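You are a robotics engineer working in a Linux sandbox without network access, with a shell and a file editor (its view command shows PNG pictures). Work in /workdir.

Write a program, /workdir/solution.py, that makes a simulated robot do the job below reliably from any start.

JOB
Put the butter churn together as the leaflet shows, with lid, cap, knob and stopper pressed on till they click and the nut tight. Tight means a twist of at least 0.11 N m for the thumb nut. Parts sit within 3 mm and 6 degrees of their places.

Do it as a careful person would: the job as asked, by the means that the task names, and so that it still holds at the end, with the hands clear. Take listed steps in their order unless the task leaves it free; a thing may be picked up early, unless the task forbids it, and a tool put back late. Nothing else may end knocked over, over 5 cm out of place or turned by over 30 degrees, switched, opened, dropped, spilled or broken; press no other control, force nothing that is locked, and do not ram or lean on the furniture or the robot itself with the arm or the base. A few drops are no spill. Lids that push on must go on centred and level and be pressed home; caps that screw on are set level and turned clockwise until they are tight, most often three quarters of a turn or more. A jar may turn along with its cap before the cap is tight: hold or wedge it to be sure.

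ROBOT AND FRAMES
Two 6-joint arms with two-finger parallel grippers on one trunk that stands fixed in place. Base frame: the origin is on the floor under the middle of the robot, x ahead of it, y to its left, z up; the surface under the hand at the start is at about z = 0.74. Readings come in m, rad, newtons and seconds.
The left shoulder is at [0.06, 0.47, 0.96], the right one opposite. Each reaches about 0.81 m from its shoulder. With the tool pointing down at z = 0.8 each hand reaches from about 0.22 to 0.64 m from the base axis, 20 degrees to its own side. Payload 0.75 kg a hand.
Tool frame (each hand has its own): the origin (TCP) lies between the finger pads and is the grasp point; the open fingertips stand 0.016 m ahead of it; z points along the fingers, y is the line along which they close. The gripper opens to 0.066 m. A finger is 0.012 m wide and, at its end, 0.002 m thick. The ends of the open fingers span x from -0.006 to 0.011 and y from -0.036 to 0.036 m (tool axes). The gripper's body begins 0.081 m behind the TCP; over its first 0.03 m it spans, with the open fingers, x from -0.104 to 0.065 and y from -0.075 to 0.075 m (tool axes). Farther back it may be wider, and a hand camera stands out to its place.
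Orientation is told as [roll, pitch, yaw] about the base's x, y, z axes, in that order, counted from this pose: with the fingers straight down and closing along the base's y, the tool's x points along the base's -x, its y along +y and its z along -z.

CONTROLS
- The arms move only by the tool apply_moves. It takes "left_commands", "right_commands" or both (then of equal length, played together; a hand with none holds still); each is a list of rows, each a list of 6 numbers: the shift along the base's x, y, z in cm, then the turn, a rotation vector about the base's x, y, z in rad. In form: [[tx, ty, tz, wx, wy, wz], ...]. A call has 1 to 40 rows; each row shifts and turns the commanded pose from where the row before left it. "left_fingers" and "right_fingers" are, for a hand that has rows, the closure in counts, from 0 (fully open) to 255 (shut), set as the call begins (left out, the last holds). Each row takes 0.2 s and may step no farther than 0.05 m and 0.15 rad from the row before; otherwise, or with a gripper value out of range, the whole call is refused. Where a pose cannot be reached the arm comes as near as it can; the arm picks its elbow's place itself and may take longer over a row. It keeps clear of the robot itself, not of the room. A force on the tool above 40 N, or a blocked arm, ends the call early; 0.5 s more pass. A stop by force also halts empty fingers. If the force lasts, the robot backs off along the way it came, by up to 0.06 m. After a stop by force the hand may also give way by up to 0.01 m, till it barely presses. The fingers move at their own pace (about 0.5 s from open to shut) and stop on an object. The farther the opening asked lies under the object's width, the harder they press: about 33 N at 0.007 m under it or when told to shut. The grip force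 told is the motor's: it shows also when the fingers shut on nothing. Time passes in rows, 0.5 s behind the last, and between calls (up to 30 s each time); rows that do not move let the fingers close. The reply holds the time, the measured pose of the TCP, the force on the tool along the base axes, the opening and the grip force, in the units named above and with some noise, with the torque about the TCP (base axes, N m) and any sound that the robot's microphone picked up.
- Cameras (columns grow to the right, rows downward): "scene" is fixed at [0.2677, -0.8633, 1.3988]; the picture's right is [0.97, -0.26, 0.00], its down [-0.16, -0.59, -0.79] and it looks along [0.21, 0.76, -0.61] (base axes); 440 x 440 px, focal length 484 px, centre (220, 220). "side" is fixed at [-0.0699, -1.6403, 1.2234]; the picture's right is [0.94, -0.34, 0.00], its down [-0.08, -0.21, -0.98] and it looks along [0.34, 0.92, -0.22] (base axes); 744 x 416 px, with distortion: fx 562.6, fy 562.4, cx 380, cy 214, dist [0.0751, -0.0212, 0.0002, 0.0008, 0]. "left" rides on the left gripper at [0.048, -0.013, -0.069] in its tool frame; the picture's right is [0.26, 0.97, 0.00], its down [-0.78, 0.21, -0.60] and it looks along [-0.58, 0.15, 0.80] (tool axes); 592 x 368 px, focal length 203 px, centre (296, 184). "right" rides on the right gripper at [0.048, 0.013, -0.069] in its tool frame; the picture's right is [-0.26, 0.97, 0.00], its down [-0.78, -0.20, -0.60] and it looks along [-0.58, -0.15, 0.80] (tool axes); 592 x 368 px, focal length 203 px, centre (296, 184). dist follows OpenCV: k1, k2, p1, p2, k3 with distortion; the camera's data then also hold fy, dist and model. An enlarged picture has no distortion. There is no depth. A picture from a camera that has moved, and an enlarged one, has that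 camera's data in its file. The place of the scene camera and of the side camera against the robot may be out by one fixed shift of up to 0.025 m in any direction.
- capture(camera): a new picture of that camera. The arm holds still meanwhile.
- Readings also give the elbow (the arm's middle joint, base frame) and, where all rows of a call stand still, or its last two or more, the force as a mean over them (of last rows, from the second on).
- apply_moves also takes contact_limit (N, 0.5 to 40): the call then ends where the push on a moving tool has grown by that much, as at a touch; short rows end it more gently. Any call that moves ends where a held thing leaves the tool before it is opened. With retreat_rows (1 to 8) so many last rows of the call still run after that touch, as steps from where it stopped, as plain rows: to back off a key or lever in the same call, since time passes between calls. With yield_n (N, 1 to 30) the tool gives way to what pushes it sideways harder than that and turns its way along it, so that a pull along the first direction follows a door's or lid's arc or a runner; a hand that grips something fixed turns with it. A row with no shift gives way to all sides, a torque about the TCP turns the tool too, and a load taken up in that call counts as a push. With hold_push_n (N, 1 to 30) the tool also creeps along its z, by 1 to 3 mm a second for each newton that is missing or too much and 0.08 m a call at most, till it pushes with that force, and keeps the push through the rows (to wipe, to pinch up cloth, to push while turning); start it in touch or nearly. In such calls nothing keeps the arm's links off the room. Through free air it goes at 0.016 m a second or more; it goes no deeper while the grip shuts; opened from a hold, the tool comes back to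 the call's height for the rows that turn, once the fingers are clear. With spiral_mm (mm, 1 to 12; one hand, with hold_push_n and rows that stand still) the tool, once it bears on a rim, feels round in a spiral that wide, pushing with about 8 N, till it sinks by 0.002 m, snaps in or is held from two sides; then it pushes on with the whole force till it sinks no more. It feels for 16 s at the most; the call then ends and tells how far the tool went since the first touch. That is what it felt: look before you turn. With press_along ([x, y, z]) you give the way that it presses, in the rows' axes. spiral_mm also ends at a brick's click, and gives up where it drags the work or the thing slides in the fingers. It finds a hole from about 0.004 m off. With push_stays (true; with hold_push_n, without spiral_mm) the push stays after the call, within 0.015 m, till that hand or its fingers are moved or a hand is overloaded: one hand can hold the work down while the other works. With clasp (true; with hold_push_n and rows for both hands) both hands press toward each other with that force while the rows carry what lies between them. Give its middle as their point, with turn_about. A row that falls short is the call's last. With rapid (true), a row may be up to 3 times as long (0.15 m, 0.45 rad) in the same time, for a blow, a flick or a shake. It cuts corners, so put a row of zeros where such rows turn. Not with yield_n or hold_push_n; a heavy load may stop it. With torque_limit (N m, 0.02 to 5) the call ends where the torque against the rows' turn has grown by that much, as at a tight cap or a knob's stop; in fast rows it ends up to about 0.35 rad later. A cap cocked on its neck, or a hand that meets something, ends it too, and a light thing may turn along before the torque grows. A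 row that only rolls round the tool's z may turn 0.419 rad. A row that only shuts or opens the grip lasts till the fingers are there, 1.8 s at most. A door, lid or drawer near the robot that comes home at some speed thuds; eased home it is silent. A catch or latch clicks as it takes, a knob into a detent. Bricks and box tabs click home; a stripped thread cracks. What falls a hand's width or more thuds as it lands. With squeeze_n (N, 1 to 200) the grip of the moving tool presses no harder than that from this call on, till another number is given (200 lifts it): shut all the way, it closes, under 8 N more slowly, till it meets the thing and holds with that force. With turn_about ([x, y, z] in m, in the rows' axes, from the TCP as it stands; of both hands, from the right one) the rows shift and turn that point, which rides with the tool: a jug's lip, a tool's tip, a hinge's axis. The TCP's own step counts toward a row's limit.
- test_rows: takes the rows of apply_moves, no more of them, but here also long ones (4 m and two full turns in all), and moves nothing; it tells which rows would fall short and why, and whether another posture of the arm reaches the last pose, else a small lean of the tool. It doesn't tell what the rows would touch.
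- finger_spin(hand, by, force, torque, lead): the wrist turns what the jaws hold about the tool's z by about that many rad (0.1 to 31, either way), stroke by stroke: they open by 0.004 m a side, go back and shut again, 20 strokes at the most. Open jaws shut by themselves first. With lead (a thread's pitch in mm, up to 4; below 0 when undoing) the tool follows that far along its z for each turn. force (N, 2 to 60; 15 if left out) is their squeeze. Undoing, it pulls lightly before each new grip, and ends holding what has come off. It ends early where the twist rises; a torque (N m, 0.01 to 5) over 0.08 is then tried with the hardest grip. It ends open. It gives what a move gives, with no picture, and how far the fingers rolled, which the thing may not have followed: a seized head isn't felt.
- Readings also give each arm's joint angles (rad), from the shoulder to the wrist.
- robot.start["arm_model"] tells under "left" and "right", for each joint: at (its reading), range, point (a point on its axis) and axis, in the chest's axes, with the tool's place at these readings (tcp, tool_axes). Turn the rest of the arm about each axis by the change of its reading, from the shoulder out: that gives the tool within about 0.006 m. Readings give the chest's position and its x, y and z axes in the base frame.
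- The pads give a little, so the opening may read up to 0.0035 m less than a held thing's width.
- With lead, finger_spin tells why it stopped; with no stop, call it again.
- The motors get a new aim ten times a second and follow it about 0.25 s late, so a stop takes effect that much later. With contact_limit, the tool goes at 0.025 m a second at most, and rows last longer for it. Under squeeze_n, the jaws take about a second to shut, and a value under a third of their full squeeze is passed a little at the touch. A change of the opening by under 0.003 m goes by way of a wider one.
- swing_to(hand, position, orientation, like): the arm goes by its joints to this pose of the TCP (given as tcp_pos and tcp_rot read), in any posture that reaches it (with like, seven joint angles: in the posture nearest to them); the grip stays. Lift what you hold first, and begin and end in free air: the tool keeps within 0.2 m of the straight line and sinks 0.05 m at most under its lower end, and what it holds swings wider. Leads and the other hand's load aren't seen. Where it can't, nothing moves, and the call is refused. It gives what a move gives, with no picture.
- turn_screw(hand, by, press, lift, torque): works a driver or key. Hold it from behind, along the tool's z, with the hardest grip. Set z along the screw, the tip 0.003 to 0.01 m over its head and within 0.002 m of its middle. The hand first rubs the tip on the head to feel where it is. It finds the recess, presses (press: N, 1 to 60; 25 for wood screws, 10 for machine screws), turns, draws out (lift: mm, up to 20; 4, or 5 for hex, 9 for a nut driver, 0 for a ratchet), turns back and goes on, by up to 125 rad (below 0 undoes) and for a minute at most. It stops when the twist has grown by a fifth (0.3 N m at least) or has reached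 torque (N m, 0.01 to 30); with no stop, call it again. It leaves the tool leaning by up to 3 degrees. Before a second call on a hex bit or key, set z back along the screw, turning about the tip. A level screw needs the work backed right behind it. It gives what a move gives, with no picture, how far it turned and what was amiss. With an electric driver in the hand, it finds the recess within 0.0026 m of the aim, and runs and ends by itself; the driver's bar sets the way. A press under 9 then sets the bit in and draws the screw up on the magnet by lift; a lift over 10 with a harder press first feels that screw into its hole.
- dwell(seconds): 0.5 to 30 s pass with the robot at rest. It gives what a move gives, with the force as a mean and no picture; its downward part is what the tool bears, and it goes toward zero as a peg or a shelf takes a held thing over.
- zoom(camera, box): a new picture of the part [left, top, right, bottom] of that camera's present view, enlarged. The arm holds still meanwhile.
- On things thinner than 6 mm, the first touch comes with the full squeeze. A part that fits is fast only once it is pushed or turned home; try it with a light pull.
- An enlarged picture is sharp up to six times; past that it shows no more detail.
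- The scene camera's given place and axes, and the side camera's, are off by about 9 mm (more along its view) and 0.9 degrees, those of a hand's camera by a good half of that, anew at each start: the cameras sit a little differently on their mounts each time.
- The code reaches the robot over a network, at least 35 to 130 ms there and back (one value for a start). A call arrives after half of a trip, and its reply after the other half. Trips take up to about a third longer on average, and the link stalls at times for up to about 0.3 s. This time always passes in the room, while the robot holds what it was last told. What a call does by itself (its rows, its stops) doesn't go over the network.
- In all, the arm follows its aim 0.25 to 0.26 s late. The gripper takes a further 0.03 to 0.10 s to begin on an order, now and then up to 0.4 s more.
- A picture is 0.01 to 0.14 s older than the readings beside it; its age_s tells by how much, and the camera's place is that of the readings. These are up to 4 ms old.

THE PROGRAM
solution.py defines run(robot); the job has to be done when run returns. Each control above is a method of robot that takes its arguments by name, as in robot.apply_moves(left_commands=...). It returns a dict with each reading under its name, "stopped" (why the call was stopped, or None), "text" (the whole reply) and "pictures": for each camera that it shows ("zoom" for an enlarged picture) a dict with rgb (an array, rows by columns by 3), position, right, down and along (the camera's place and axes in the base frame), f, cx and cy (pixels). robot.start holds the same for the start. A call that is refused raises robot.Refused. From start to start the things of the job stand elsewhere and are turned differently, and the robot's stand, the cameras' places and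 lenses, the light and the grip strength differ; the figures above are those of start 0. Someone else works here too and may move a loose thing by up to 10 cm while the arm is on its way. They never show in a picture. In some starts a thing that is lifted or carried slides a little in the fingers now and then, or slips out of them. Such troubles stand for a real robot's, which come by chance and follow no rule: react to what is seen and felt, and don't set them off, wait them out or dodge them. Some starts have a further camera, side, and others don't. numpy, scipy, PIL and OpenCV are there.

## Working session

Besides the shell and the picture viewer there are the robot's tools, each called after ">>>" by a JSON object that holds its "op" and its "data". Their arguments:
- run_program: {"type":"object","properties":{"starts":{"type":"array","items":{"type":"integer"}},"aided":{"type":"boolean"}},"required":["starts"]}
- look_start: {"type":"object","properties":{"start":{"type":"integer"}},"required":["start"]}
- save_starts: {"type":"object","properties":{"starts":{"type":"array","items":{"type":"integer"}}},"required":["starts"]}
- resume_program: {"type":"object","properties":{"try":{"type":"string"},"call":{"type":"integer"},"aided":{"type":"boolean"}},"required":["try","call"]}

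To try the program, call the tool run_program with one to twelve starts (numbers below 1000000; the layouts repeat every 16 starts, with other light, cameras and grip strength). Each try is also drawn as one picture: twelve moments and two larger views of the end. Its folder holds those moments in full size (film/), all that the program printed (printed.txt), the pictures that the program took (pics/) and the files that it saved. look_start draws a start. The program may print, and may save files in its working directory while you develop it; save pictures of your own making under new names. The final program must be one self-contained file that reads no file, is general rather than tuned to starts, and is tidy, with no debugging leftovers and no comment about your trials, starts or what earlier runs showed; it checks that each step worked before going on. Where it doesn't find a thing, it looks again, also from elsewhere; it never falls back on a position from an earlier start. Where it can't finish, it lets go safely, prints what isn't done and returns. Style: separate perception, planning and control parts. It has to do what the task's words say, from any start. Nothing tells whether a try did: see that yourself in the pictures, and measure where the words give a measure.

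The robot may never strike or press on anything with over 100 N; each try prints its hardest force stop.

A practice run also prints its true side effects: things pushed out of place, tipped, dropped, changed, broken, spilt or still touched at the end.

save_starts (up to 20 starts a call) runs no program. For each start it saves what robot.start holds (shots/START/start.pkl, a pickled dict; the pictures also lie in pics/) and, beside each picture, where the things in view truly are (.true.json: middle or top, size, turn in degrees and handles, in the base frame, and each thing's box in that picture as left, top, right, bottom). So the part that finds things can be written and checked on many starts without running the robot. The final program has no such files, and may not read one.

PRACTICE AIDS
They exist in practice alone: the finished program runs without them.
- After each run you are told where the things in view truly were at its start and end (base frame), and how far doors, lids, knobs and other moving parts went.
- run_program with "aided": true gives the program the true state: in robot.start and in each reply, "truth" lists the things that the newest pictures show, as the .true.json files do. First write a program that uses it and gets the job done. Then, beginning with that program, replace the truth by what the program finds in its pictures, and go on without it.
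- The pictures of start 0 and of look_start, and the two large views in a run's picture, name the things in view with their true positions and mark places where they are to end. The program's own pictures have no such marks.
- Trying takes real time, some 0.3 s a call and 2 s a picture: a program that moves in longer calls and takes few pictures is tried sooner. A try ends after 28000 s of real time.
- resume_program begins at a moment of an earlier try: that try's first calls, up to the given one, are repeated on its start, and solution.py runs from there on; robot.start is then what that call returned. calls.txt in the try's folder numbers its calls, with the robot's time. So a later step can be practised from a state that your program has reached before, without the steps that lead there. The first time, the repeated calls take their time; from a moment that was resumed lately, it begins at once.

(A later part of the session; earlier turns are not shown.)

```bash
cd /workdir; ls; wc -l src/*.py dev.py; cat build.sh
```

```text
an5.py
build.sh
calib.py
calib_shapes.py
dv.py
exp1.py
exp2.py
exp3.py
exp4.py
exp5.py
exp6.py
exp7.py
exp8.py
job1.py
job2.py
job3.py
job4.py
job5.py
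job6.py
job7.py
ld.py
meas.py
pics
runs
shots
solution.py
src
src_036
src_old
start0
tmp
tools.py
   180 src/a_geometry.py
   150 src/b2_parts.py
   179 src/b_shapes.py
    77 src/base0.py
   164 src/c2_search.py
   207 src/c3_eye.py
   166 src/c_fit.py
   181 src/d_plan.py
    68 src/dev.py
   188 src/e_control.py
   349 src/f_hand.py
   533 src/g_job.py
  2442 total
#!/bin/bash
# usage: build.sh [resume.pkl|-] [until]
R=None; [ -n "$1" ] && [ "$1" != "-" ] && R="'/workdir/$1'"
cat src/a_geometry.py src/b_shapes.py src/b2_parts.py src/c_fit.py src/c2_search.py src/c3_eye.py src/d_plan.py src/e_control.py src/f_hand.py src/g_job.py src/dev.py > solution.py
echo "RESUME=$R; UNTIL='$2'" >> solution.py
python3 -c "import solution"wc: dev.py: No such file or directory
```

```bash
cd /workdir; cat src/a_geometry.py src/b_shapes.py src/b2_parts.py
```

```text
"""Puts the butter churn together with two arms, guided by the hand cameras.

The file has five parts: geometry, models of the things, perception, planning
and control; the job at the end strings them together. Poses are 4 x 4
matrices, lengths are metres unless a name or comment says millimetres.
"""
import copy
import itertools
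from functools import partial

import cv2
import numpy as np
from scipy import ndimage, signal
from scipy.spatial import ConvexHull, cKDTree
from scipy.spatial.transform import Rotation

# =============================================================================
# Geometry
# =============================================================================

MM = 1e-3
DEG = np.pi / 180
X, Y, Z = np.eye(3)
TOOL_DOWN = np.diag([-1.0, 1.0, -1.0])
ALL_ROUND = np.arange(0, 360, 15) * DEG


def unit(v):
    v = np.asarray(v, float)
    return v / np.maximum(np.linalg.norm(v, axis=-1, keepdims=True), 1e-12)


def norm(v):
    return float(np.linalg.norm(v))


def turn(vector):
    return cv2.Rodrigues(np.asarray(vector, float))[0]


def turn_vector(matrix):
    return Rotation.from_matrix(matrix).as_rotvec()


def turn_onto(a, b):
    """The smallest rotation that takes direction a to direction b."""
    axis = np.cross(unit(a), unit(b))
    if norm(axis) < 1e-9 and np.dot(a, b) < 0:
        axis = np.cross(a, [0.3, 0.5, 0.8])
    return turn(unit(axis) * angle_between(a, b))


def angle_between(a, b):
    return float(np.arccos(np.clip(unit(a) @ unit(b), -1, 1)))


def wrap(angle, period=2 * np.pi):
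    return (angle + period / 2) % period - period / 2


def heading(v):
    return float(np.arctan2(v[1], v[0]))


def pose(position=(0, 0, 0), rotation=None):
    result = np.eye(4)
    result[:3, 3] = position
    if rotation is not None:
        result[:3, :3] = rotation
    return result


def spun(angle, position=(0, 0, 0)):
    return pose(position, turn(Z * angle))


def inverse(frame):
    return pose(-frame[:3, :3].T @ frame[:3, 3], frame[:3, :3].T)


def carry(frame, points):
    return np.asarray(points, float) @ frame[:3, :3].T + frame[:3, 3]


def shifted(frame, shift):
    return pose(frame[:3, 3] + shift, frame[:3, :3])


def turned_about(frame, rotation, pivot):
    return pose(pivot + rotation @ (frame[:3, 3] - pivot), rotation @ frame[:3, :3])


def between(a, b, share):
    step = turn_vector(b[:3, :3] @ a[:3, :3].T)
    return pose(a[:3, 3] + share * (b[:3, 3] - a[:3, 3]), turn(share * step) @ a[:3, :3])


def gap(a, b):
    """Distance and angle between two poses."""
    return norm(a[:3, 3] - b[:3, 3]), norm(turn_vector(a[:3, :3] @ b[:3, :3].T))


def tool_rotation(bearing, tilt=0.0, roll=0.0):
    """Fingers down, leaning out along the bearing by tilt, rolled about themselves."""
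    return turn(Z * bearing) @ turn(-Y * tilt) @ TOOL_DOWN @ turn(Z * roll)


class Kinematics:
    """One arm: waist, shoulder, elbow and a three-joint wrist, with the same signs on both sides."""

    USED = [0, 1, 3, 4, 5, 6]
    WRIST_TO_TOOL = np.array([[0, 0, 1.0], [0, 1, 0], [-1, 0, 0]])

    def __init__(self, start, hand):
        model = start["arm_model"][hand]
        point, axis = (np.array(model[key])[self.USED] for key in ("point", "axis"))
        at = np.array(model["at"])[self.USED]
        self.shoulder = np.array(start["chest position"]) + point[1]
        self.upper = norm(point[2] - point[1])
        self.fore = norm(point[4] - point[2])
        self.hand = norm(np.array(model["tcp"]) - point[4])
        mirror = np.sign(axis[0, 2])
        self.signs = np.array([mirror, 1, 1, mirror, 1, mirror])
        self.crook = np.arccos((point[2] - point[1])[2] / self.upper) - at[1]
        self.limits = np.sort(np.array(model["range"])[self.USED] * self.signs[:, None], axis=1)

    def joints_of(self, angles):
        return np.array(angles)[self.USED] * self.signs

    def angles_of(self, q):
        return [float(a) for a in np.insert(q * self.signs, 2, 0.0)]

    def bearing(self, point):
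        return heading(point - self.shoulder)

    def reach(self, point):
        return norm((point - self.shoulder)[:2])

    def slack(self, tool):
        """How much farther the wrist could go from the shoulder."""
        return self.upper + self.fore - norm(tool[:3, 3] - tool[:3, 2] * self.hand - self.shoulder)

    def chain(self, q):
        """Axis and place of each joint, and the tool's pose."""
        waist = turn(Z * q[0])
        elbow = self.shoulder + waist @ turn(Y * (q[1] + self.crook)) @ Z * self.upper
        fore = waist @ turn(Y * (q[1] + q[2] - np.pi / 2))
        wrist = elbow + fore[:, 0] * self.fore
        rolled = fore @ turn(X * q[3])
        bent = rolled @ turn(Y * q[4])
        tool = pose(wrist + bent[:, 0] * self.hand, bent @ turn(X * q[5]) @ self.WRIST_TO_TOOL)
        axes = np.array([Z, waist[:, 1], waist[:, 1], fore[:, 0], rolled[:, 1], bent[:, 0]])
        return axes, np.array([self.shoulder, self.shoulder, elbow, wrist, wrist, wrist]), tool

    def forward(self, q):
        return self.chain(q)[2]

    def jacobian(self, q):
        axes, places, tool = self.chain(q)
        return np.hstack([np.cross(axes, tool[:3, 3] - places), axes]).T

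    def solve(self, tool, slack=0.0):
        """Joint angles for a tool pose, or None where the arm keeps less than slack in hand."""
        wrist = tool[:3, 3] - tool[:3, 2] * self.hand - self.shoulder
        span, a, b = norm(wrist), self.upper, self.fore
        if not 0.12 < span < a + b - slack - 1e-5:
            return None
        waist = heading(wrist)
        shoulder = (np.arccos(wrist[2] / span) - self.crook
                    - np.arccos((a * a + span * span - b * b) / (2 * a * span)))
        elbow = np.pi + self.crook - np.arccos((a * a + b * b - span * span) / (2 * a * b))
        m = (turn(Z * waist) @ turn(Y * (shoulder + elbow - np.pi / 2))).T @ tool[:3, :3] @ self.WRIST_TO_TOOL.T
        q = np.array([waist, shoulder, elbow, np.arctan2(m[1, 0], -m[2, 0]),
                      np.arccos(np.clip(m[0, 0], -1, 1)), np.arctan2(m[0, 1], m[0, 2])])
        if slack and (np.any(q < self.limits[:, 0] + 0.1) or np.any(q > self.limits[:, 1] - 0.1)
                      or q[4] < 0.2 or abs(q[3]) > 1.7):
            return None
        return q


# =============================================================================
# Models of the things
# =============================================================================

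MATERIALS = ["red", "blue", "green", "wood", "brass", "black", "ivory", "steel"]


class Shape:
    """Creases, round walls and solid cores of a rigid thing. Built in mm, kept in metres.

    A crease sample is a row of: point, tangent, the normals of its two faces,
    whether it is convex, and how far it lies inside its own core.
    A spot is a row of: point, normal and the number of its material.
    """

    def __init__(self):
        self.creases = np.zeros((0, 14))
        self.spots = np.zeros((0, 7))
        self.walls, self.cylinders, self.blocks = [], [], []

    def crease(self, points, tangents, first, second, convex=True, inset=0.0):
        columns = np.broadcast_arrays(np.asarray(points, float) * MM, tangents, first, second)
        flags = np.tile([convex, inset * MM], (len(columns[0]), 1))
        self.creases = np.vstack([self.creases, np.hstack([*columns, flags])])

    def spot(self, points, normals, material):
        points, normals = np.broadcast_arrays(np.asarray(points, float) * MM, normals)
        number = np.full((len(points), 1), MATERIALS.index(material))
        self.spots = np.vstack([self.spots, np.hstack([points, normals, number])])

    def lathe(self, profile, material=None, at=(0, 0), faint=(), solid=True):
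        """A turned form. The (radius, height) profile runs out, up and in again round the material."""
        profile, centre = np.array(profile, float), np.r_[at, 0.0]
        steps = np.diff(profile, axis=0)
        normals = unit(steps[:, ::-1] * [1, -1])
        for k, (radius, height) in enumerate(profile):
            a, b = max(k - 1, 0), min(k, len(steps) - 1)
            if radius == 0 or k in faint:
                continue
            ring = circle(round(8 * np.sqrt(round(radius))) * 2)
            convex = steps[a, 0] * steps[b, 1] - steps[a, 1] * steps[b, 0] >= 0
            sunk = normals[a, 0] < -0.1 and normals[b, 1] < 0.99
            self.crease(centre + ring * radius + Z * height, np.cross(Z, ring),
                        ring * normals[a, 0] + Z * normals[a, 1], ring * normals[b, 0] + Z * normals[b, 1],
                        convex, 4.0 * sunk)
        for (r0, z0), (r1, z1), normal in zip(profile, profile[1:], normals):
            if z1 > z0:
                self.walls.append(np.array([*at, r0, z0, r1, z1]) * MM)
                if solid:
                    self.cylinders.append(np.array([*at, min(r0, r1) - 0.25, z0, z1]) * MM)
            length = np.hypot(r1 - r0, z1 - z0)
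            if material and length > 2.5 and z1 >= z0:
                for share in (0.5,) if length < 9 else (0.25, 0.75):
                    ring = circle(10)
                    self.spot(centre + ring * (r0 + share * (r1 - r0)) + Z * (z0 + share * (z1 - z0)),
                              ring * normal[0] + Z * normal[1], material)
        return self

    def prism(self, outline, low, high, material=None, hidden=(), step=2.0, hole=False):
        """A convex outline (anticlockwise) drawn up from low to high; hidden sides join other material."""
        corners = np.c_[np.array(outline, float), np.zeros(len(outline))]
        sides = np.roll(corners, -1, axis=0) - corners
        normals = np.cross(unit(sides), Z)
        for k, (corner, side, normal) in enumerate(zip(corners, sides, normals)):
            if k in hidden:
                continue
            along = corner + spread(norm(side), step)[:, None] * side
            self.crease(along + Z * high, unit(side), -normal if hole else normal, Z)
            if hole:
                continue
            self.crease(along + Z * low, unit(side), normal, -Z)
            if (k - 1) % len(corners) not in hidden and normal @ normals[k - 1] < 0.8:
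                heights = low + spread(high - low, 1.5 * step) * (high - low)
                self.crease(corner + heights[:, None] * Z, Z, normal, normals[k - 1])
            if material and norm(side) > 8:
                grid = [corner + u * side + Z * (low + v * (high - low)) for u in (0.2, 0.5, 0.8) for v in (0.3, 0.7)]
                self.spot(grid, normal, material)
        if not hole:
            if material:
                self.spot((corners + corners.mean(axis=0)) / 2 + Z * high, Z, material)
            offsets = np.r_[np.sum(normals * corners, axis=1), high, -low] - 0.12
            self.blocks.append(np.c_[np.vstack([normals, Z, -Z]), offsets * MM])
        return self

    def taper(self, near, far, material=None, step=1.5):
        """A block between two rings of corners; of the far ring's own edges none is drawn."""
        near, far = np.array(near, float), np.array(far, float)
        middle = np.mean([near, far], axis=(0, 1))

        def outward(a, b, c):
            normal = unit(np.cross(b - a, c - a))
            return normal * np.sign(normal @ (a - middle))

        following = np.roll(near, -1, axis=0)
        faces = [outward(*corners) for corners in zip(near, following, far)]
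        end = outward(*near[:3])
        for k, face in enumerate(faces):
            for goal, neighbour in ((following[k], end), (far[k], faces[k - 1])):
                edge = goal - near[k]
                self.crease(near[k] + spread(norm(edge), step)[:, None] * edge, unit(edge), face, neighbour)
        if material:
            self.spot((near + following + far + np.roll(far, -1, axis=0)) / 4, np.array(faces), material)
        return self.solid(np.vstack([near, far]))

    def solid(self, corners):
        planes = np.unique(ConvexHull(corners).equations.round(5), axis=0)
        self.blocks.append(np.c_[planes[:, :3], (-planes[:, 3] - 0.12) * MM])
        return self

    def teeth(self, count, phase, flank, low, high):
        """Gear teeth; the flank is a list of (radius, half width) from root to tip."""
        outline = np.array([(r, -w) for r, w in flank] + [(r, w) for r, w in flank[::-1]])
        for k in range(count):
            rotation = turn(Z * (phase + 2 * np.pi * k / count))[:2, :2]
            self.prism(outline @ rotation.T, low, high, hidden=(len(outline) - 1,), step=3.0)
        return self

    def hides(self, points, eye):
        """Which of the points the shape covers from the eye, both in its own frame."""
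        rays = eye - points
        covered = np.zeros(len(points), bool)
        with np.errstate(divide="ignore", invalid="ignore"):
            for x, y, radius, low, high in self.cylinders:
                flat = points[:, :2] - (x, y)
                a, b = np.sum(rays[:, :2] ** 2, axis=1), np.sum(flat * rays[:, :2], axis=1)
                root = np.sqrt(b * b - a * (np.sum(flat ** 2, axis=1) - radius ** 2))
                ends = (np.array([[low + 0.1 * MM], [high - 0.1 * MM]]) - points[:, 2]) / rays[:, 2]
                enter = np.maximum(np.maximum((-b - root) / a, ends.min(axis=0)), 0)
                covered |= enter < np.minimum(np.minimum((root - b) / a, ends.max(axis=0)), 1)
            for planes in self.blocks:
                rate = planes[:, :3] @ rays.T
                share = (planes[:, 3:] - planes[:, :3] @ points.T) / rate
                covered |= (np.where(rate < 0, share, 0).max(axis=0) < np.where(rate >= 0, share, 1).min(axis=0))
        return covered

    def outline(self, eye):
        """Points and tangents of all edges that show from the eye."""
        rows = self.creases
        rays = unit(eye - rows[:, :3])
        first, second = (np.sum(rays * rows[:, k:k + 3], axis=1) > 0.03 for k in (6, 9))
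        keep = np.where(rows[:, 12] > 0, first | second, first & second)
        points, tangents, insets = [rows[keep, :3]], [rows[keep, 3:6]], [rays[keep] * rows[keep, 13:]]
        for x, y, r0, z0, r1, z1 in self.walls:
            flat = eye[:2] - (x, y)
            cosine = (r0 + (r1 - r0) / (z1 - z0) * (eye[2] - z0)) / max(norm(flat), 1e-6)
            if abs(cosine) > 0.97:
                continue
            for side in (-1, 1):
                out = turn(Z * (heading(flat) + side * np.arccos(cosine)))[:, 0]
                low, high = out * r0 + (x, y, z0), out * r1 + (x, y, z1)
                shares = spread(z1 - z0, max(1.3 * MM, (z1 - z0) / 25))
                points.append(low + shares[:, None] * (high - low))
                tangents.append(np.tile(unit(high - low), (len(shares), 1)))
                insets.append(np.zeros((len(shares), 3)))
        points, tangents, insets = map(np.vstack, (points, tangents, insets))
        seen = ~self.hides(points + insets, eye)
        return points[seen], tangents[seen]

    def patches(self, eye):
        """Points and materials of the spots that show from the eye."""
        rows = self.spots[np.sum(unit(eye - self.spots[:, :3]) * self.spots[:, 3:6], axis=1) > 0.25]
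        rows = rows[~self.hides(rows[:, :3], eye)]
        return rows[:, :3], rows[:, 6].astype(int)


def circle(count):
    angles = np.arange(count) * 2 * np.pi / count
    return np.c_[np.cos(angles), np.sin(angles), np.zeros(count)]


def spread(length, step):
    count = max(1, round(length / step))
    return (np.arange(count) + 0.5) / count


def box(x0, x1, half):
    return np.array([(x0, -half), (x1, -half), (x1, half), (x0, half)])


FULL_OPENING = 0.066
FINGERTIP = np.array([3.0, 0, 16.0]) * MM
TABLE, BOARD, GROUND = 0.74, 0.748, 0.744

# Distances in mm: the lid's post and filler from its middle, the crank's pin from the wheel's.
POST, FILLER, CRANK = 38.0, -34.0, 50.7
GEAR_TEETH, WHEEL_TEETH = 12, 26
JAR_RINGS = np.array([54.1, 42.2])


def finger_ring(z, opening, side):
    """Corners of a finger's section, in mm."""
    back = 16 - z
    near, far, inner, outer = 8 + 0.198 * back, -1.94 - 0.358 * back, 0.101 * back - 0.1, 1.63 + 0.446 * back
    return [(x, side * (opening / MM / 2 + y), z)
            for x, y in ((near, inner), (near, outer), (far, outer), (far, inner))]


def jaws(opening):
    """The two fingers in the tool's frame."""
    shape = Shape()
    for side in (-1, 1):
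        shape.taper(finger_ring(16, opening, side), finger_ring(-22, opening, side), "black")
        shape.solid(finger_ring(-21, opening, side) + finger_ring(-42, opening, side))
        shape.solid([(x, side * (opening / MM / 2 + y), z) for y in (6.2, 31) for x, z in
                     ((-24, -41), (20, -39), (26.5, -45), (28, -52), (24, -58), (20, -80), (-25, -80))])
    return shape


def jar_shape():
    shape = Shape().lathe([(55.5, 1), (55.5, 130), (51.6, 130)], solid=False)
    shape.lathe([(radius, 0) for radius in JAR_RINGS], solid=False)
    return shape.lathe([(11.1, 7.3), (11.1, 23.3), (8.3, 23.3), (5.2, 20.1), (5.2, 8)], "ivory", faint=(4,))


def shaft_end_shape(step):
    """The square and the pin at the top of the paddle."""
    shape = Shape().prism(box(-3.2, 3.2, 3.2), 129.8, 139.3, step=step)
    return shape.lathe([(2.6, 139.3), (2.6, 145.6), (1.7, 147.8), (0, 147.8)])


def paddle_shape():
    shape = shaft_end_shape(1.5).lathe([(0, 0), (3.5, 0), (5, 2), (5, 129.8), (2.5, 129.8)], "steel", faint=(2, 4))
    for k, (low, high) in enumerate([(23.7, 50.7), (57.9, 84.7)] * 2):
        shape.prism(box(6, 41, 2.75) @ turn(Z * k * np.pi / 2)[:2, :2].T, low, high, "wood", step=3.5)
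    return shape


def lid_shape():
    shape = Shape().lathe([(48.5, 0), (51, 8.2), (58, 8.2), (58, 14.2), (12, 14.2)], "red", faint=(4,))
    shape.lathe([(11.5, 15.2), (5.3, 15.2), (5.3, 5)], "brass", faint=(2,))
    shape.lathe([(13.9, 14.2), (13.9, 25.8), (10, 25.8), (10, 5)], "red", at=(FILLER, 0), faint=(3,))
    shape.lathe([(11, 14.2), (11, 16.2), (5, 16.2)], "red", at=(POST, 0), faint=(2,))
    return shape.lathe([(5, 16.2), (5, 47.3), (4, 47.3), (4, 55.5), (3, 57.6), (0, 57.6)], "steel", at=(POST, 0))


def gear_shape():
    shape = Shape().lathe([(0, 0), (9.33, 0), (9.33, 9.5), (5.5, 9.5)], "brass", faint=(3,))
    shape.teeth(GEAR_TEETH, 15 * DEG, [(9.33, 1.3), (12, 1.1), (13.8, 0.4)], 0.1, 9.4)
    return shape.prism(box(-3.55, 3.55, 3.55), 0, 9.5, step=0.9, hole=True)


def wheel_shape():
    shape = Shape().lathe([(0, 0), (23.5, 0), (23.5, 9.6), (11, 9.6), (11, 30.2), (5.35, 30.2), (5.35, 9)],
                          "ivory", faint=(6,))
    shape.teeth(WHEEL_TEETH, 0.0, [(23.5, 1.3), (26, 1.25), (28, 0.35)], 0.2, 9.4)
    shape.prism(box(9, 58.1, 7), 25.6, 29.6, "ivory", hidden=(3,))
    return shape.lathe([(3.4, 29.6), (3.4, 45.1), (2.3, 46.1), (0, 46.1)], "steel", at=(CRANK, 0))


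def turned_shape(material, *profile, faint=()):
    return Shape().lathe(profile, material, faint=faint)


class Hold:
    """A place to grip a part, in mm: the point on which the fingertips close, and the width there.

    They close along the part's y, turned by one of the turns (degrees, each with its cost) or by half a round more.
    A round part has no turns.
    """

    def __init__(self, point, width, turns=None):
        self.point, self.width = np.array(point) * MM, width * MM
        self.turns = turns and [((angle + half) * DEG, cost) for angle, cost in turns.items() for half in (0, 180)]


class Part:
    """A loose thing: its looks, its bulk as cylinders (x, y, radius, low, high), and where it can be held.

    mark is the height and the radius of its most telling patch, which is of the given material.
    period is the turn after which it looks the same, 0 for a round thing; lies is its tilt once it has fallen over.
    """

    def __init__(self, name, shape, bulk, material, mark, *holds, period=0.0, lies=None):
        self.name, self.shape, self.material, self.period, self.lies = name, shape, material, period, lies
        self.bulk, self.mark, self.holds, self.width = np.array(bulk) * MM, np.array(mark) * MM, holds, holds[0].width
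        self.hull = np.vstack([circle(12 if r < 0.02 else 24) * r + (x, y, z) for x, y, r, low, high in self.bulk
                               for z in np.linspace(low, high, 2 + int((high - low) / 0.03))])
        self.height = self.hull[:, 2].max()
        self.middle = np.array([0, 0, self.height / 2])
        self.size = float(np.ptp(self.hull, axis=0).max())

    def lowest(self, frame):
        return carry(frame, self.hull)[:, 2].min()

    def highest(self, frame):
        return carry(frame, self.hull)[:, 2].max()

    def distance(self, points):
        """The least distance from points in the part's frame to its bulk, below 0 inside."""
        out = np.linalg.norm(points[:, None, :2] - self.bulk[:, :2], axis=2) - self.bulk[:, 2]
        up = np.maximum(self.bulk[:, 3] - points[:, 2:], points[:, 2:] - self.bulk[:, 4])
        return np.min(np.hypot(np.maximum(out, 0), np.maximum(up, 0)) + np.minimum(np.maximum(out, up), 0))


JAR = Part("jar", jar_shape(), [(0, 0, 56, 0, 130)], "ivory", (0, 25), Hold((0, 53.7, 108), 4))
PADDLE = Part("paddle", paddle_shape(), [(0, 0, 5, 0, 148), (0, 0, 41, 23, 83)], "wood", (54, 22),
              Hold((0, 0, 121), 10), period=np.pi, lies=112)
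LID = Part("lid", lid_shape(), [(0, 0, 58, 0, 15), (POST, 0, 5, 15, 58), (FILLER, 0, 14, 15, 26)], "red", (14, 50),
           Hold((POST, 0, 32), 10, {90 + off: abs(off) / 20 for off in range(-90, 90, 10)}), period=2 * np.pi)
GEAR = Part("gear", gear_shape(), [(0, 0, 13.8, 0, 9.5)], "brass", (6, 12),
            Hold((0, 0, 2.5), 27, dict.fromkeys(range(0, 180, 30), 0)), period=np.pi / 2)
CAP = Part("cap", turned_shape("black", (0, 0), (8, 0), (8, 11), (6, 13), (0, 13)),
           [(0, 0, 8, 0, 13)], "black", (7, 8), Hold((0, 0, 3.5), 16), lies=90)
WHEEL = Part("wheel", wheel_shape(),
             [(0, 0, 28, 0, 9.5), (0, 0, 11, 9, 30), *((x, 0, 7, 25, 29.6) for x in (13, 21, 29, 37, 45, 52)),
              (CRANK, 0, 3.4, 30, 46)], "ivory", (12, 26),
             Hold((0, 0, 15), 22, {off: abs(off) / 40 for off in range(-20, 21, 10)}),
             Hold((CRANK, 0, 33.5), 7, {90 + off: 2 + abs(off) / 60 for off in range(-90, 90, 10)}), period=2 * np.pi)
NUT = Part("nut", turned_shape("steel", (0, 0), (12.5, 0), (13.5, 1), (13.5, 11), (12.5, 12), (4.35, 12), (4.35, 2),
                               faint=(6,)), [(0, 0, 13.5, 0, 12)], "steel", (7, 13), Hold((0, 0, 4), 26))
KNOB = Part("knob", turned_shape("wood", (0, 0), (9.5, 0), (9.5, 30), (7.5, 32), (0, 32)),
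            [(0, 0, 9.5, 0, 32)], "wood", (16, 12), Hold((0, 0, 16), 19), lies=90)
STOPPER = Part("stopper", turned_shape("blue", (0, 0), (8, 0), (9.8, 4), (9.8, 10), (13, 10), (13, 19.9), (11, 22),
                                       (0, 22), faint=(2,)),
               [(0, 0, 10, 0, 10), (0, 0, 13, 10, 22)], "blue", (14, 13), Hold((0, 0, 12.5), 26), lies=70)
PARTS = [JAR, PADDLE, LID, GEAR, CAP, WHEEL, NUT, KNOB, STOPPER]
SHAFT_END = shaft_end_shape(0.7)

# Where each part's origin belongs: on which other part, and where in that one's frame (mm).
SEATS = {PADDLE: (JAR, (0, 0, 8)), LID: (JAR, (0, 0, 122)), GEAR: (LID, (0, 0, 15.5)), CAP: (LID, (0, 0, 26.1)),
         WHEEL: (LID, (POST, 0, 16.2)), NUT: (LID, (POST, 0, 47.5)), KNOB: (WHEEL, (CRANK, 0, 29.6)),
         STOPPER: (LID, (FILLER, 0, 15.8))}
THREAD_START = 54.4 * MM


def seat_of(part, spin=0.0):
    return spun(spin, np.array(SEATS[part][1]) * MM)
```

```bash
cd /workdir; cat src/d_plan.py src/e_control.py
```

```text
# =============================================================================
# Planning
# =============================================================================

def lattice(low, high, step):
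    """Points on the faces of a box given in mm."""
    axes = [np.linspace(a, b, 2 + int((b - a) / step)) for a, b in zip(low, high)]
    points = np.array(list(itertools.product(*axes)))
    return points[np.any((points == low) | (points == high), axis=1)] * MM


HAND_BODY = np.vstack([lattice((-22, -75, -111), (22, 75, -81), 24), lattice((38, -30, -105), (76, 30, -75), 24),
                       lattice((45, -30, -75), (64, 30, -56), 24), lattice((-104, -22, -140), (-20, 22, -95), 24),
                       lattice((-30, -35, -225), (30, 35, -111), 36)])


def finger_points(opening):
    rings = np.array([finger_ring(z, opening, side) for side in (-1, 1)
                      for z in (16, 10, 3, -5, -14, -24, -36, -48, -62)])
    return np.vstack([rings, (rings + np.roll(rings, 1, axis=1)) / 2]).reshape(-1, 3) * MM


class Room:
    """Where the parts are believed to be, and how much space is left round them.

    The hands keep off the robot's stand and off all that lies behind the farthest part, where the leaflet leans.
    """

    STAND_FRONT, STAND_TOP, BACK_SLOPE = 0.17, 0.85, 0.45

    def __init__(self):
        self.places, self.last_seen, self.built = {}, {}, []
        self.back = 0.6

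    def update(self, part, frame):
        """Notes a part's place; the parts of the churn move together."""
        if part in self.built:
            change = frame @ inverse(self.places[part])
            for other in self.built:
                self.places[other] = change @ self.places[other]
        self.places[part] = frame
        self.back = max(self.back, carry(frame, part.hull)[:, 0].max() + 0.035)

    def lose(self, part, point):
        self.places.pop(part, None)
        self.last_seen[part] = np.array(point)

    def neighbours(self, part, point, distance):
        return [other for other, frame in self.places.items()
                if other is not part and norm((frame[:3, 3] - point)[:2]) < distance + other.size / 2]

    def top_of_churn(self):
        return max(part.highest(self.places[part]) for part in self.built)

    def clearance(self, points, without=()):
        """The least distance from the points to anything but the table."""
        least = min(np.min(np.maximum(points[:, 0] - self.STAND_FRONT, points[:, 2] - self.STAND_TOP)),
                    np.min(self.back + self.BACK_SLOPE * (points[:, 2] - TABLE) - points[:, 0]))
        for part, frame in self.places.items():
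            local = (points - frame[:3, 3]) @ frame[:3, :3]
            local = local[np.abs(local - part.middle).max(axis=1) < part.size + 0.06]
            if len(local) and part not in without:
                least = min(least, part.distance(local))
        return float(least)

    def hand_clearance(self, hand, opening, without=(), floor=TABLE):
        """The space round the fingers, and that round the hand's body less what it needs beyond them."""
        body = carry(hand, HAND_BODY)
        return min(self.clearance(carry(hand, finger_points(opening)), without),
                   self.clearance(body) - 0.006, body[:, 2].min() - floor - 0.002)

    def free_spot(self, part, spots, wanted):
        """The first of the spots on the table that has the wanted radius free for the part, or else the roomiest."""
        def space(spot):
            hulls = [carry(frame, other.hull) for other, frame in self.places.items() if other is not part]
            return min([wanted] + [np.linalg.norm(hull[:, :2] - spot, axis=1).min() for hull in hulls])

        return max(spots, key=space)


class Grip:
    """A way to take a part: the tool's pose in its frame, with the fingers leaning about the line they close on.

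    The nut is held on the axis of the wrist, all else in the middle of the fingertips.
    """

    def __init__(self, part, hold, spin, lean, penalty):
        self.part, self.width, self.opening = part, hold.width, max(hold.width + 0.022, 0.036)
        self.cost, self.firm = penalty + 2 * abs(lean) + 0.5 * (lean != 0), penalty < 0.6
        rotation = turn(Z * spin) @ turn(Y * lean) @ TOOL_DOWN
        point = hold.point + Z * 4 * MM * abs(np.sin(lean))
        if part is JAR:
            point = turn(Z * spin) @ point
        self.pose = pose(point - rotation @ (FINGERTIP * Z if part is NUT and lean == 0 else FINGERTIP), rotation)

    def fouls(self):
        """Whether the shut fingers would meet more of the part than the place where they hold it."""
        return self.part is not JAR and self.part.distance(carry(self.pose, finger_points(self.width + 0.002))) < 0


def all_grips(part, frame, outward):
    """The grips on a part; those on a round one start from the way it leans, or else from a way outward."""
    way = frame[:3, :3].T @ (Z if frame[2, 2] < np.cos(8 * DEG) else outward)
    for hold in part.holds:
        for spin, penalty in hold.turns or [(heading(way) + angle, 0) for angle in np.arange(0, 360, 10) * DEG]:
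            for lean in np.arange(-80, 81, 5) * DEG:
                if (frame[2, :3] @ (np.cos(spin), np.sin(spin), 0)) * np.sin(lean) + frame[2, 2] * np.cos(lean) > 0.5:
                    yield Grip(part, hold, spin, lean, penalty)


def standoff(part, frame, hand, space):
    """The pose straight above the hand's at which the fingertips leave that much space over the part."""
    return shifted(hand, Z * max(0.005, part.highest(frame) + space - carry(hand, FINGERTIP)[2]))


def meshing_turns(gear_turn):
    """Turns of the wheel on the lid at which its teeth mesh, with the crank over the lid and off the filler."""
    pitch = 2 * np.pi / WHEEL_TEETH
    tooth = wrap(gear_turn + np.pi / GEAR_TEETH, 2 * np.pi / GEAR_TEETH)
    turns = pitch / 2 - tooth * GEAR_TEETH / WHEEL_TEETH + pitch * np.arange(WHEEL_TEETH)
    return [np.pi + angle for angle in turns if 38 * DEG < abs(wrap(angle)) < 66 * DEG]


def route(body, room, start, goal, points, partner, floor, without=(), margin=0.03):
    """Joint angles along a way between two tool poses, or None if there is no clear one.

    The points that ride with the tool keep off the room, off the other hand's points and above the floor.
    """
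    first, last = body.solve(start), body.solve(goal)
    partner = cKDTree(partner)

    def space(q):
        _, places, tool = body.chain(q)
        riding = carry(tool, points)
        forearm = places[2] + np.linspace(0, 1, 7)[:, None] * (places[3] - places[2])
        return min(room.clearance(riding, without), room.clearance(forearm, without) - 0.035,
                   partner.query(riding, distance_upper_bound=0.05)[0].min() - 0.01)

    def height(q):
        return carry(body.forward(q), points)[:, 2].min() - floor + margin

    def steps(a, b):
        ends = [body.forward(q) for q in (a, b)]
        distance, angle = gap(*ends)
        elbow_step = 0.04 if min(map(body.slack, ends)) < 0.045 else 0.1
        count = int(max(distance / 0.02, angle / 0.1, np.abs(a - b).max() / 0.1, abs(a[2] - b[2]) / elbow_step)) + 1
        return [a + (b - a) * k / count for k in range(1, count + 1)]

    def raised(tool, level, reach):
        place = body.shoulder + turn(Z * body.bearing(tool[:3, 3])) @ X * min(reach, body.reach(tool[:3, 3]))
        return body.solve(pose([*place[:2], max(level, tool[2, 3])], tool[:3, :3]), 0.02)

    def length(way):
        return sum(gap(body.forward(a), body.forward(b))[0] + 0.02 for a, b in zip(way, way[1:]))

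    def lack_at(q):
        """Near its ends a way may be as tight as they are."""
        at = body.forward(q)[:3, 3]
        return max(min(margin, *(left[k] - 0.003 + 0.3 * norm((at - end)[:2]) for end, left in ends)) - measure(q)
                   for k, measure in enumerate((space, height)))

    ends = [(body.forward(q)[:3, 3], (space(q), height(q))) for q in (first, last)]
    ways = [[first, last]]
    for level, reach in itertools.product(np.arange(0.80, 1.16, 0.04), (1.0, 0.56, 0.5, 0.42, 0.33, 0.25)):
        a, b = raised(start, level, reach), raised(goal, level, reach)
        ways += [[first, *vias, last] for vias in ([a], [b], [a, b]) if all(q is not None for q in vias)]
    best, best_lack = None, 0.6 * margin
    for way in sorted(ways, key=length):
        joints, lack = [q for a, b in zip(way, way[1:]) for q in steps(a, b)], 0.0
        for q in joints:
            lack = max(lack, lack_at(q))
            if lack >= best_lack:
                break
        if lack < best_lack:
            best, best_lack = joints, lack
        if lack <= 0:
            break
    if best_lack > 0: log('route lacks', round(best_lack, 4))  #dev
    return best


# =============================================================================
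# Control
# =============================================================================

class Setback(Exception):
    """A step has not worked."""


class Missing(Setback):
    """A part is not where it was."""

    def __init__(self, part):
        super().__init__(f"the {part.name} is not where it was")
        self.part = part


class Link:
    """The robot's controls. A refusal becomes a setback, and the clicks that are heard are counted."""

    def __init__(self, robot):
        self.robot, self.start, self.clicks = robot, robot.start, 0

    def __getattr__(self, control):
        def call(**arguments):
            try:
                reply = getattr(self.robot, control)(**arguments)
            except self.robot.Refused as refusal:
                raise Setback(f"{control} was refused: {refusal}") from refusal
            self.clicks += any(sound in str(reply.get("heard")) for sound in ("snap", "click"))
            return reply

        return call


class Arm:
    """One arm with its soft, sticking joints.

    A joint comes to rest off its command by its sag under gravity and by a dead
    band on the side it came from. Paths are commanded that much ahead, and what
    still differs is trimmed away by the readings.
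    """

    STIFFNESS = np.array([43.0, 265.0, 227.0, 10.4, 37.0, 10.4])

    def __init__(self, robot, hand):
        self.robot, self.hand = robot, hand
        self.body = Kinematics(robot.start, hand)
        self.take(robot.start)
        self.start_afresh()

    def take(self, reply):
        key = self.hand + "_"
        self.q = self.body.joints_of(reply[key + "joint angles"])
        self.notice(pose(reply[key + "tcp_pos"],
                         Rotation.from_euler("xyz", reply[key + "tcp_rot"]).as_matrix() @ TOOL_DOWN))
        self.width = reply[key + "grip_width"]
        self.twisting = -float(np.dot(reply[key + "moment"], self.tool[:3, 2]))
        self.force = np.array(reply.get(key + "mean force", reply[key + "contact_force"]))  #dev
        self.reply = reply

    def notice(self, tool):
        q = self.body.solve(tool)
        self.tool, self.q = tool, self.q if q is None else q

    def joints_for(self, tool):
        q = self.body.solve(tool)
        if q is None:
            raise Setback(f"the {self.hand} arm cannot reach that far")
        return q

    def start_afresh(self):
        """Takes the robot's command, which it does not tell, to be what holds the arm where it is."""
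        self.way = np.zeros(6)
        self.shift, self.twist = np.zeros(3), np.eye(3)
        self.command = self.command_for(self.q)

    def sag_and_band(self, q):
        axes, places, tool = self.body.chain(q)
        weights = ((1.9, places[2], 2), (9.0, places[3], 3), (4.3, carry(tool, [-0.02, 0, -0.133]), 6))
        load = sum(weight * np.sum(np.cross(point - places, -Z) * axes, axis=1) * (np.arange(6) < joints)
                   for weight, point, joints in weights)
        return (-load * [0, 0.0038, 0.0017, 0.012, 0.009, 0],
                np.abs(load) * [0, 0.0017, 0.0017, 0, 0, 0] + [0.0019, 0.0085, 0, 0.0017, 0.0038, 0.002])

    def command_for(self, q, push=None):
        sag, band = self.sag_and_band(q)
        ahead = q + sag + self.way * band
        if push is not None:
            ahead += self.body.jacobian(q).T @ push / self.STIFFNESS
        ahead[2] = max(ahead[2], self.body.crook + 0.05)
        command = self.body.forward(ahead)
        return pose(command[:3, 3] + self.shift, self.twist @ command[:3, :3])

    def play(self, commands, opening=None, **options):
        """Sends commanded poses as rows, splitting too long a step; tells whether a torque limit ended them."""
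        rows = []
        for command in commands:
            shift = command[:3, 3] - self.command[:3, 3]
            twist = turn_vector(command[:3, :3] @ self.command[:3, :3].T)
            count = int(max(norm(shift) / 0.048, norm(twist) / 0.145)) + 1
            rows += [[float(v) for v in np.r_[shift * 100, twist] / count]] * count
            self.command = command
        if opening is not None:
            options[self.hand + "_fingers"] = int(np.clip(round(255 * (1 - opening / FULL_OPENING)), 0, 255))
        for first in range(0, len(rows), 40):
            self.take(self.robot.apply_moves(**{self.hand + "_commands": rows[first:first + 40]}, **options))
            if self.reply["stopped"]:
                self.start_afresh()
                self.command = self.tool.copy()
                if "torque" not in self.reply["stopped"]:
                    raise Setback(self.reply["stopped"])
                return True
        return False

    def follow(self, joints, **options):
        commands, last = [], self.q
        for q in joints:
            moving = np.abs(q - last) > 0.0007
            self.way = np.where(moving, np.sign(q - last), self.way)
            last = np.where(moving, q, last)
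            commands.append(self.command_for(q))
        return self.play(commands, **options)

    def line(self, start, goal, pace):
        distance, angle = gap(start, goal)
        count = int(max(distance / pace, angle / min(0.12, 8 * pace))) + 1
        shares = np.arange(1, count + 1) / count
        shares = np.r_[0.3 / count, shares[:-1], 1 - 0.4 / count, 1 - 0.12 / count, 1]
        return [self.joints_for(between(start, goal, share)) for share in shares]

    def move(self, *goals, pace=0.03, **options):
        joints, start = [], self.tool
        for goal in goals:
            joints += self.line(start, goal, pace)
            start = goal
        return self.follow(joints, **options)

    def learn(self, goal, gain):
        self.shift += gain * (goal[:3, 3] - self.tool[:3, 3])
        self.twist = turn(gain * turn_vector(goal[:3, :3] @ self.tool[:3, :3].T)) @ self.twist

    def rebase(self):
        """Takes the present command to be the right one for where the arm is."""
        model = self.command_for(self.q)
        self.shift += self.command[:3, 3] - model[:3, 3]
        self.twist = self.command[:3, :3] @ model[:3, :3].T @ self.twist

    def ease_in(self, goal, onward=-Z, run_up=0.008):
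        """Backs off and runs onto the goal, so that no joint has to break loose on the last millimetres."""
        q, behind = self.joints_for(goal), self.joints_for(shifted(goal, -onward * run_up))
        way = np.where(q - behind < -0.002, -1.0, 1.0)
        behind = q - way * np.maximum(np.abs(q - behind), [0.004, 0.012, 0.01, 0.006, 0.008, 0.008])
        self.way = -way
        back = self.command_for(behind)
        self.way = way
        end = self.command_for(q)
        self.play([back] * 2 + [between(back, end, share) for share in (0.35, 0.6, 0.8, 0.93, 1, 1)])
        self.learn(goal, 0.55)

    def relax(self):
        """Commands the place where the arm is, which takes the load off what it leans on."""
        self.way = np.zeros(6)
        end = self.command_for(self.q)
        self.play([between(self.command, end, share) for share in (0.3, 0.6, 0.85, 1)])

    def press(self, force, rows=6, hold=2):
        """Bears down from where the arm is; each joint is commanded ahead by its share of the load."""
        q, push = self.q.copy(), np.r_[0, 0, -force, 0, 0, 0]
        rates = np.linalg.solve(self.body.jacobian(q), np.r_[-Z, 0, 0, 0])
        self.way = np.where(np.abs(rates) > 0.3, np.sign(rates), 0)
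        end = self.command_for(q, push)
        return self.play([between(self.command, end, k / rows) for k in range(1, rows + 1)] + [end] * hold)

    def roll(self, angle, step=0.14, sink=0.0, **options):
        """Turns the wrist alone; sink is how far the tool goes along its fingers meanwhile."""
        count = int(abs(angle) / step) + 1
        self.way[5] = np.sign(angle)
        places = [self.q + np.eye(6)[5] * angle * k / count for k in range(count + 1)]
        models = [self.command_for(q) for q in places]
        shift = self.command[:3, 3] - models[0][:3, 3]
        twist = self.command[:3, :3] @ models[0][:3, :3].T
        return self.play([pose(model[:3, 3] + shift + self.tool[:3, 2] * sink * k / count, twist @ model[:3, :3])
                          for k, model in enumerate(models)][1:], **options)

    def grip(self, opening, rows=4, **options):
        return self.play([self.command] * rows, opening, **options)
```

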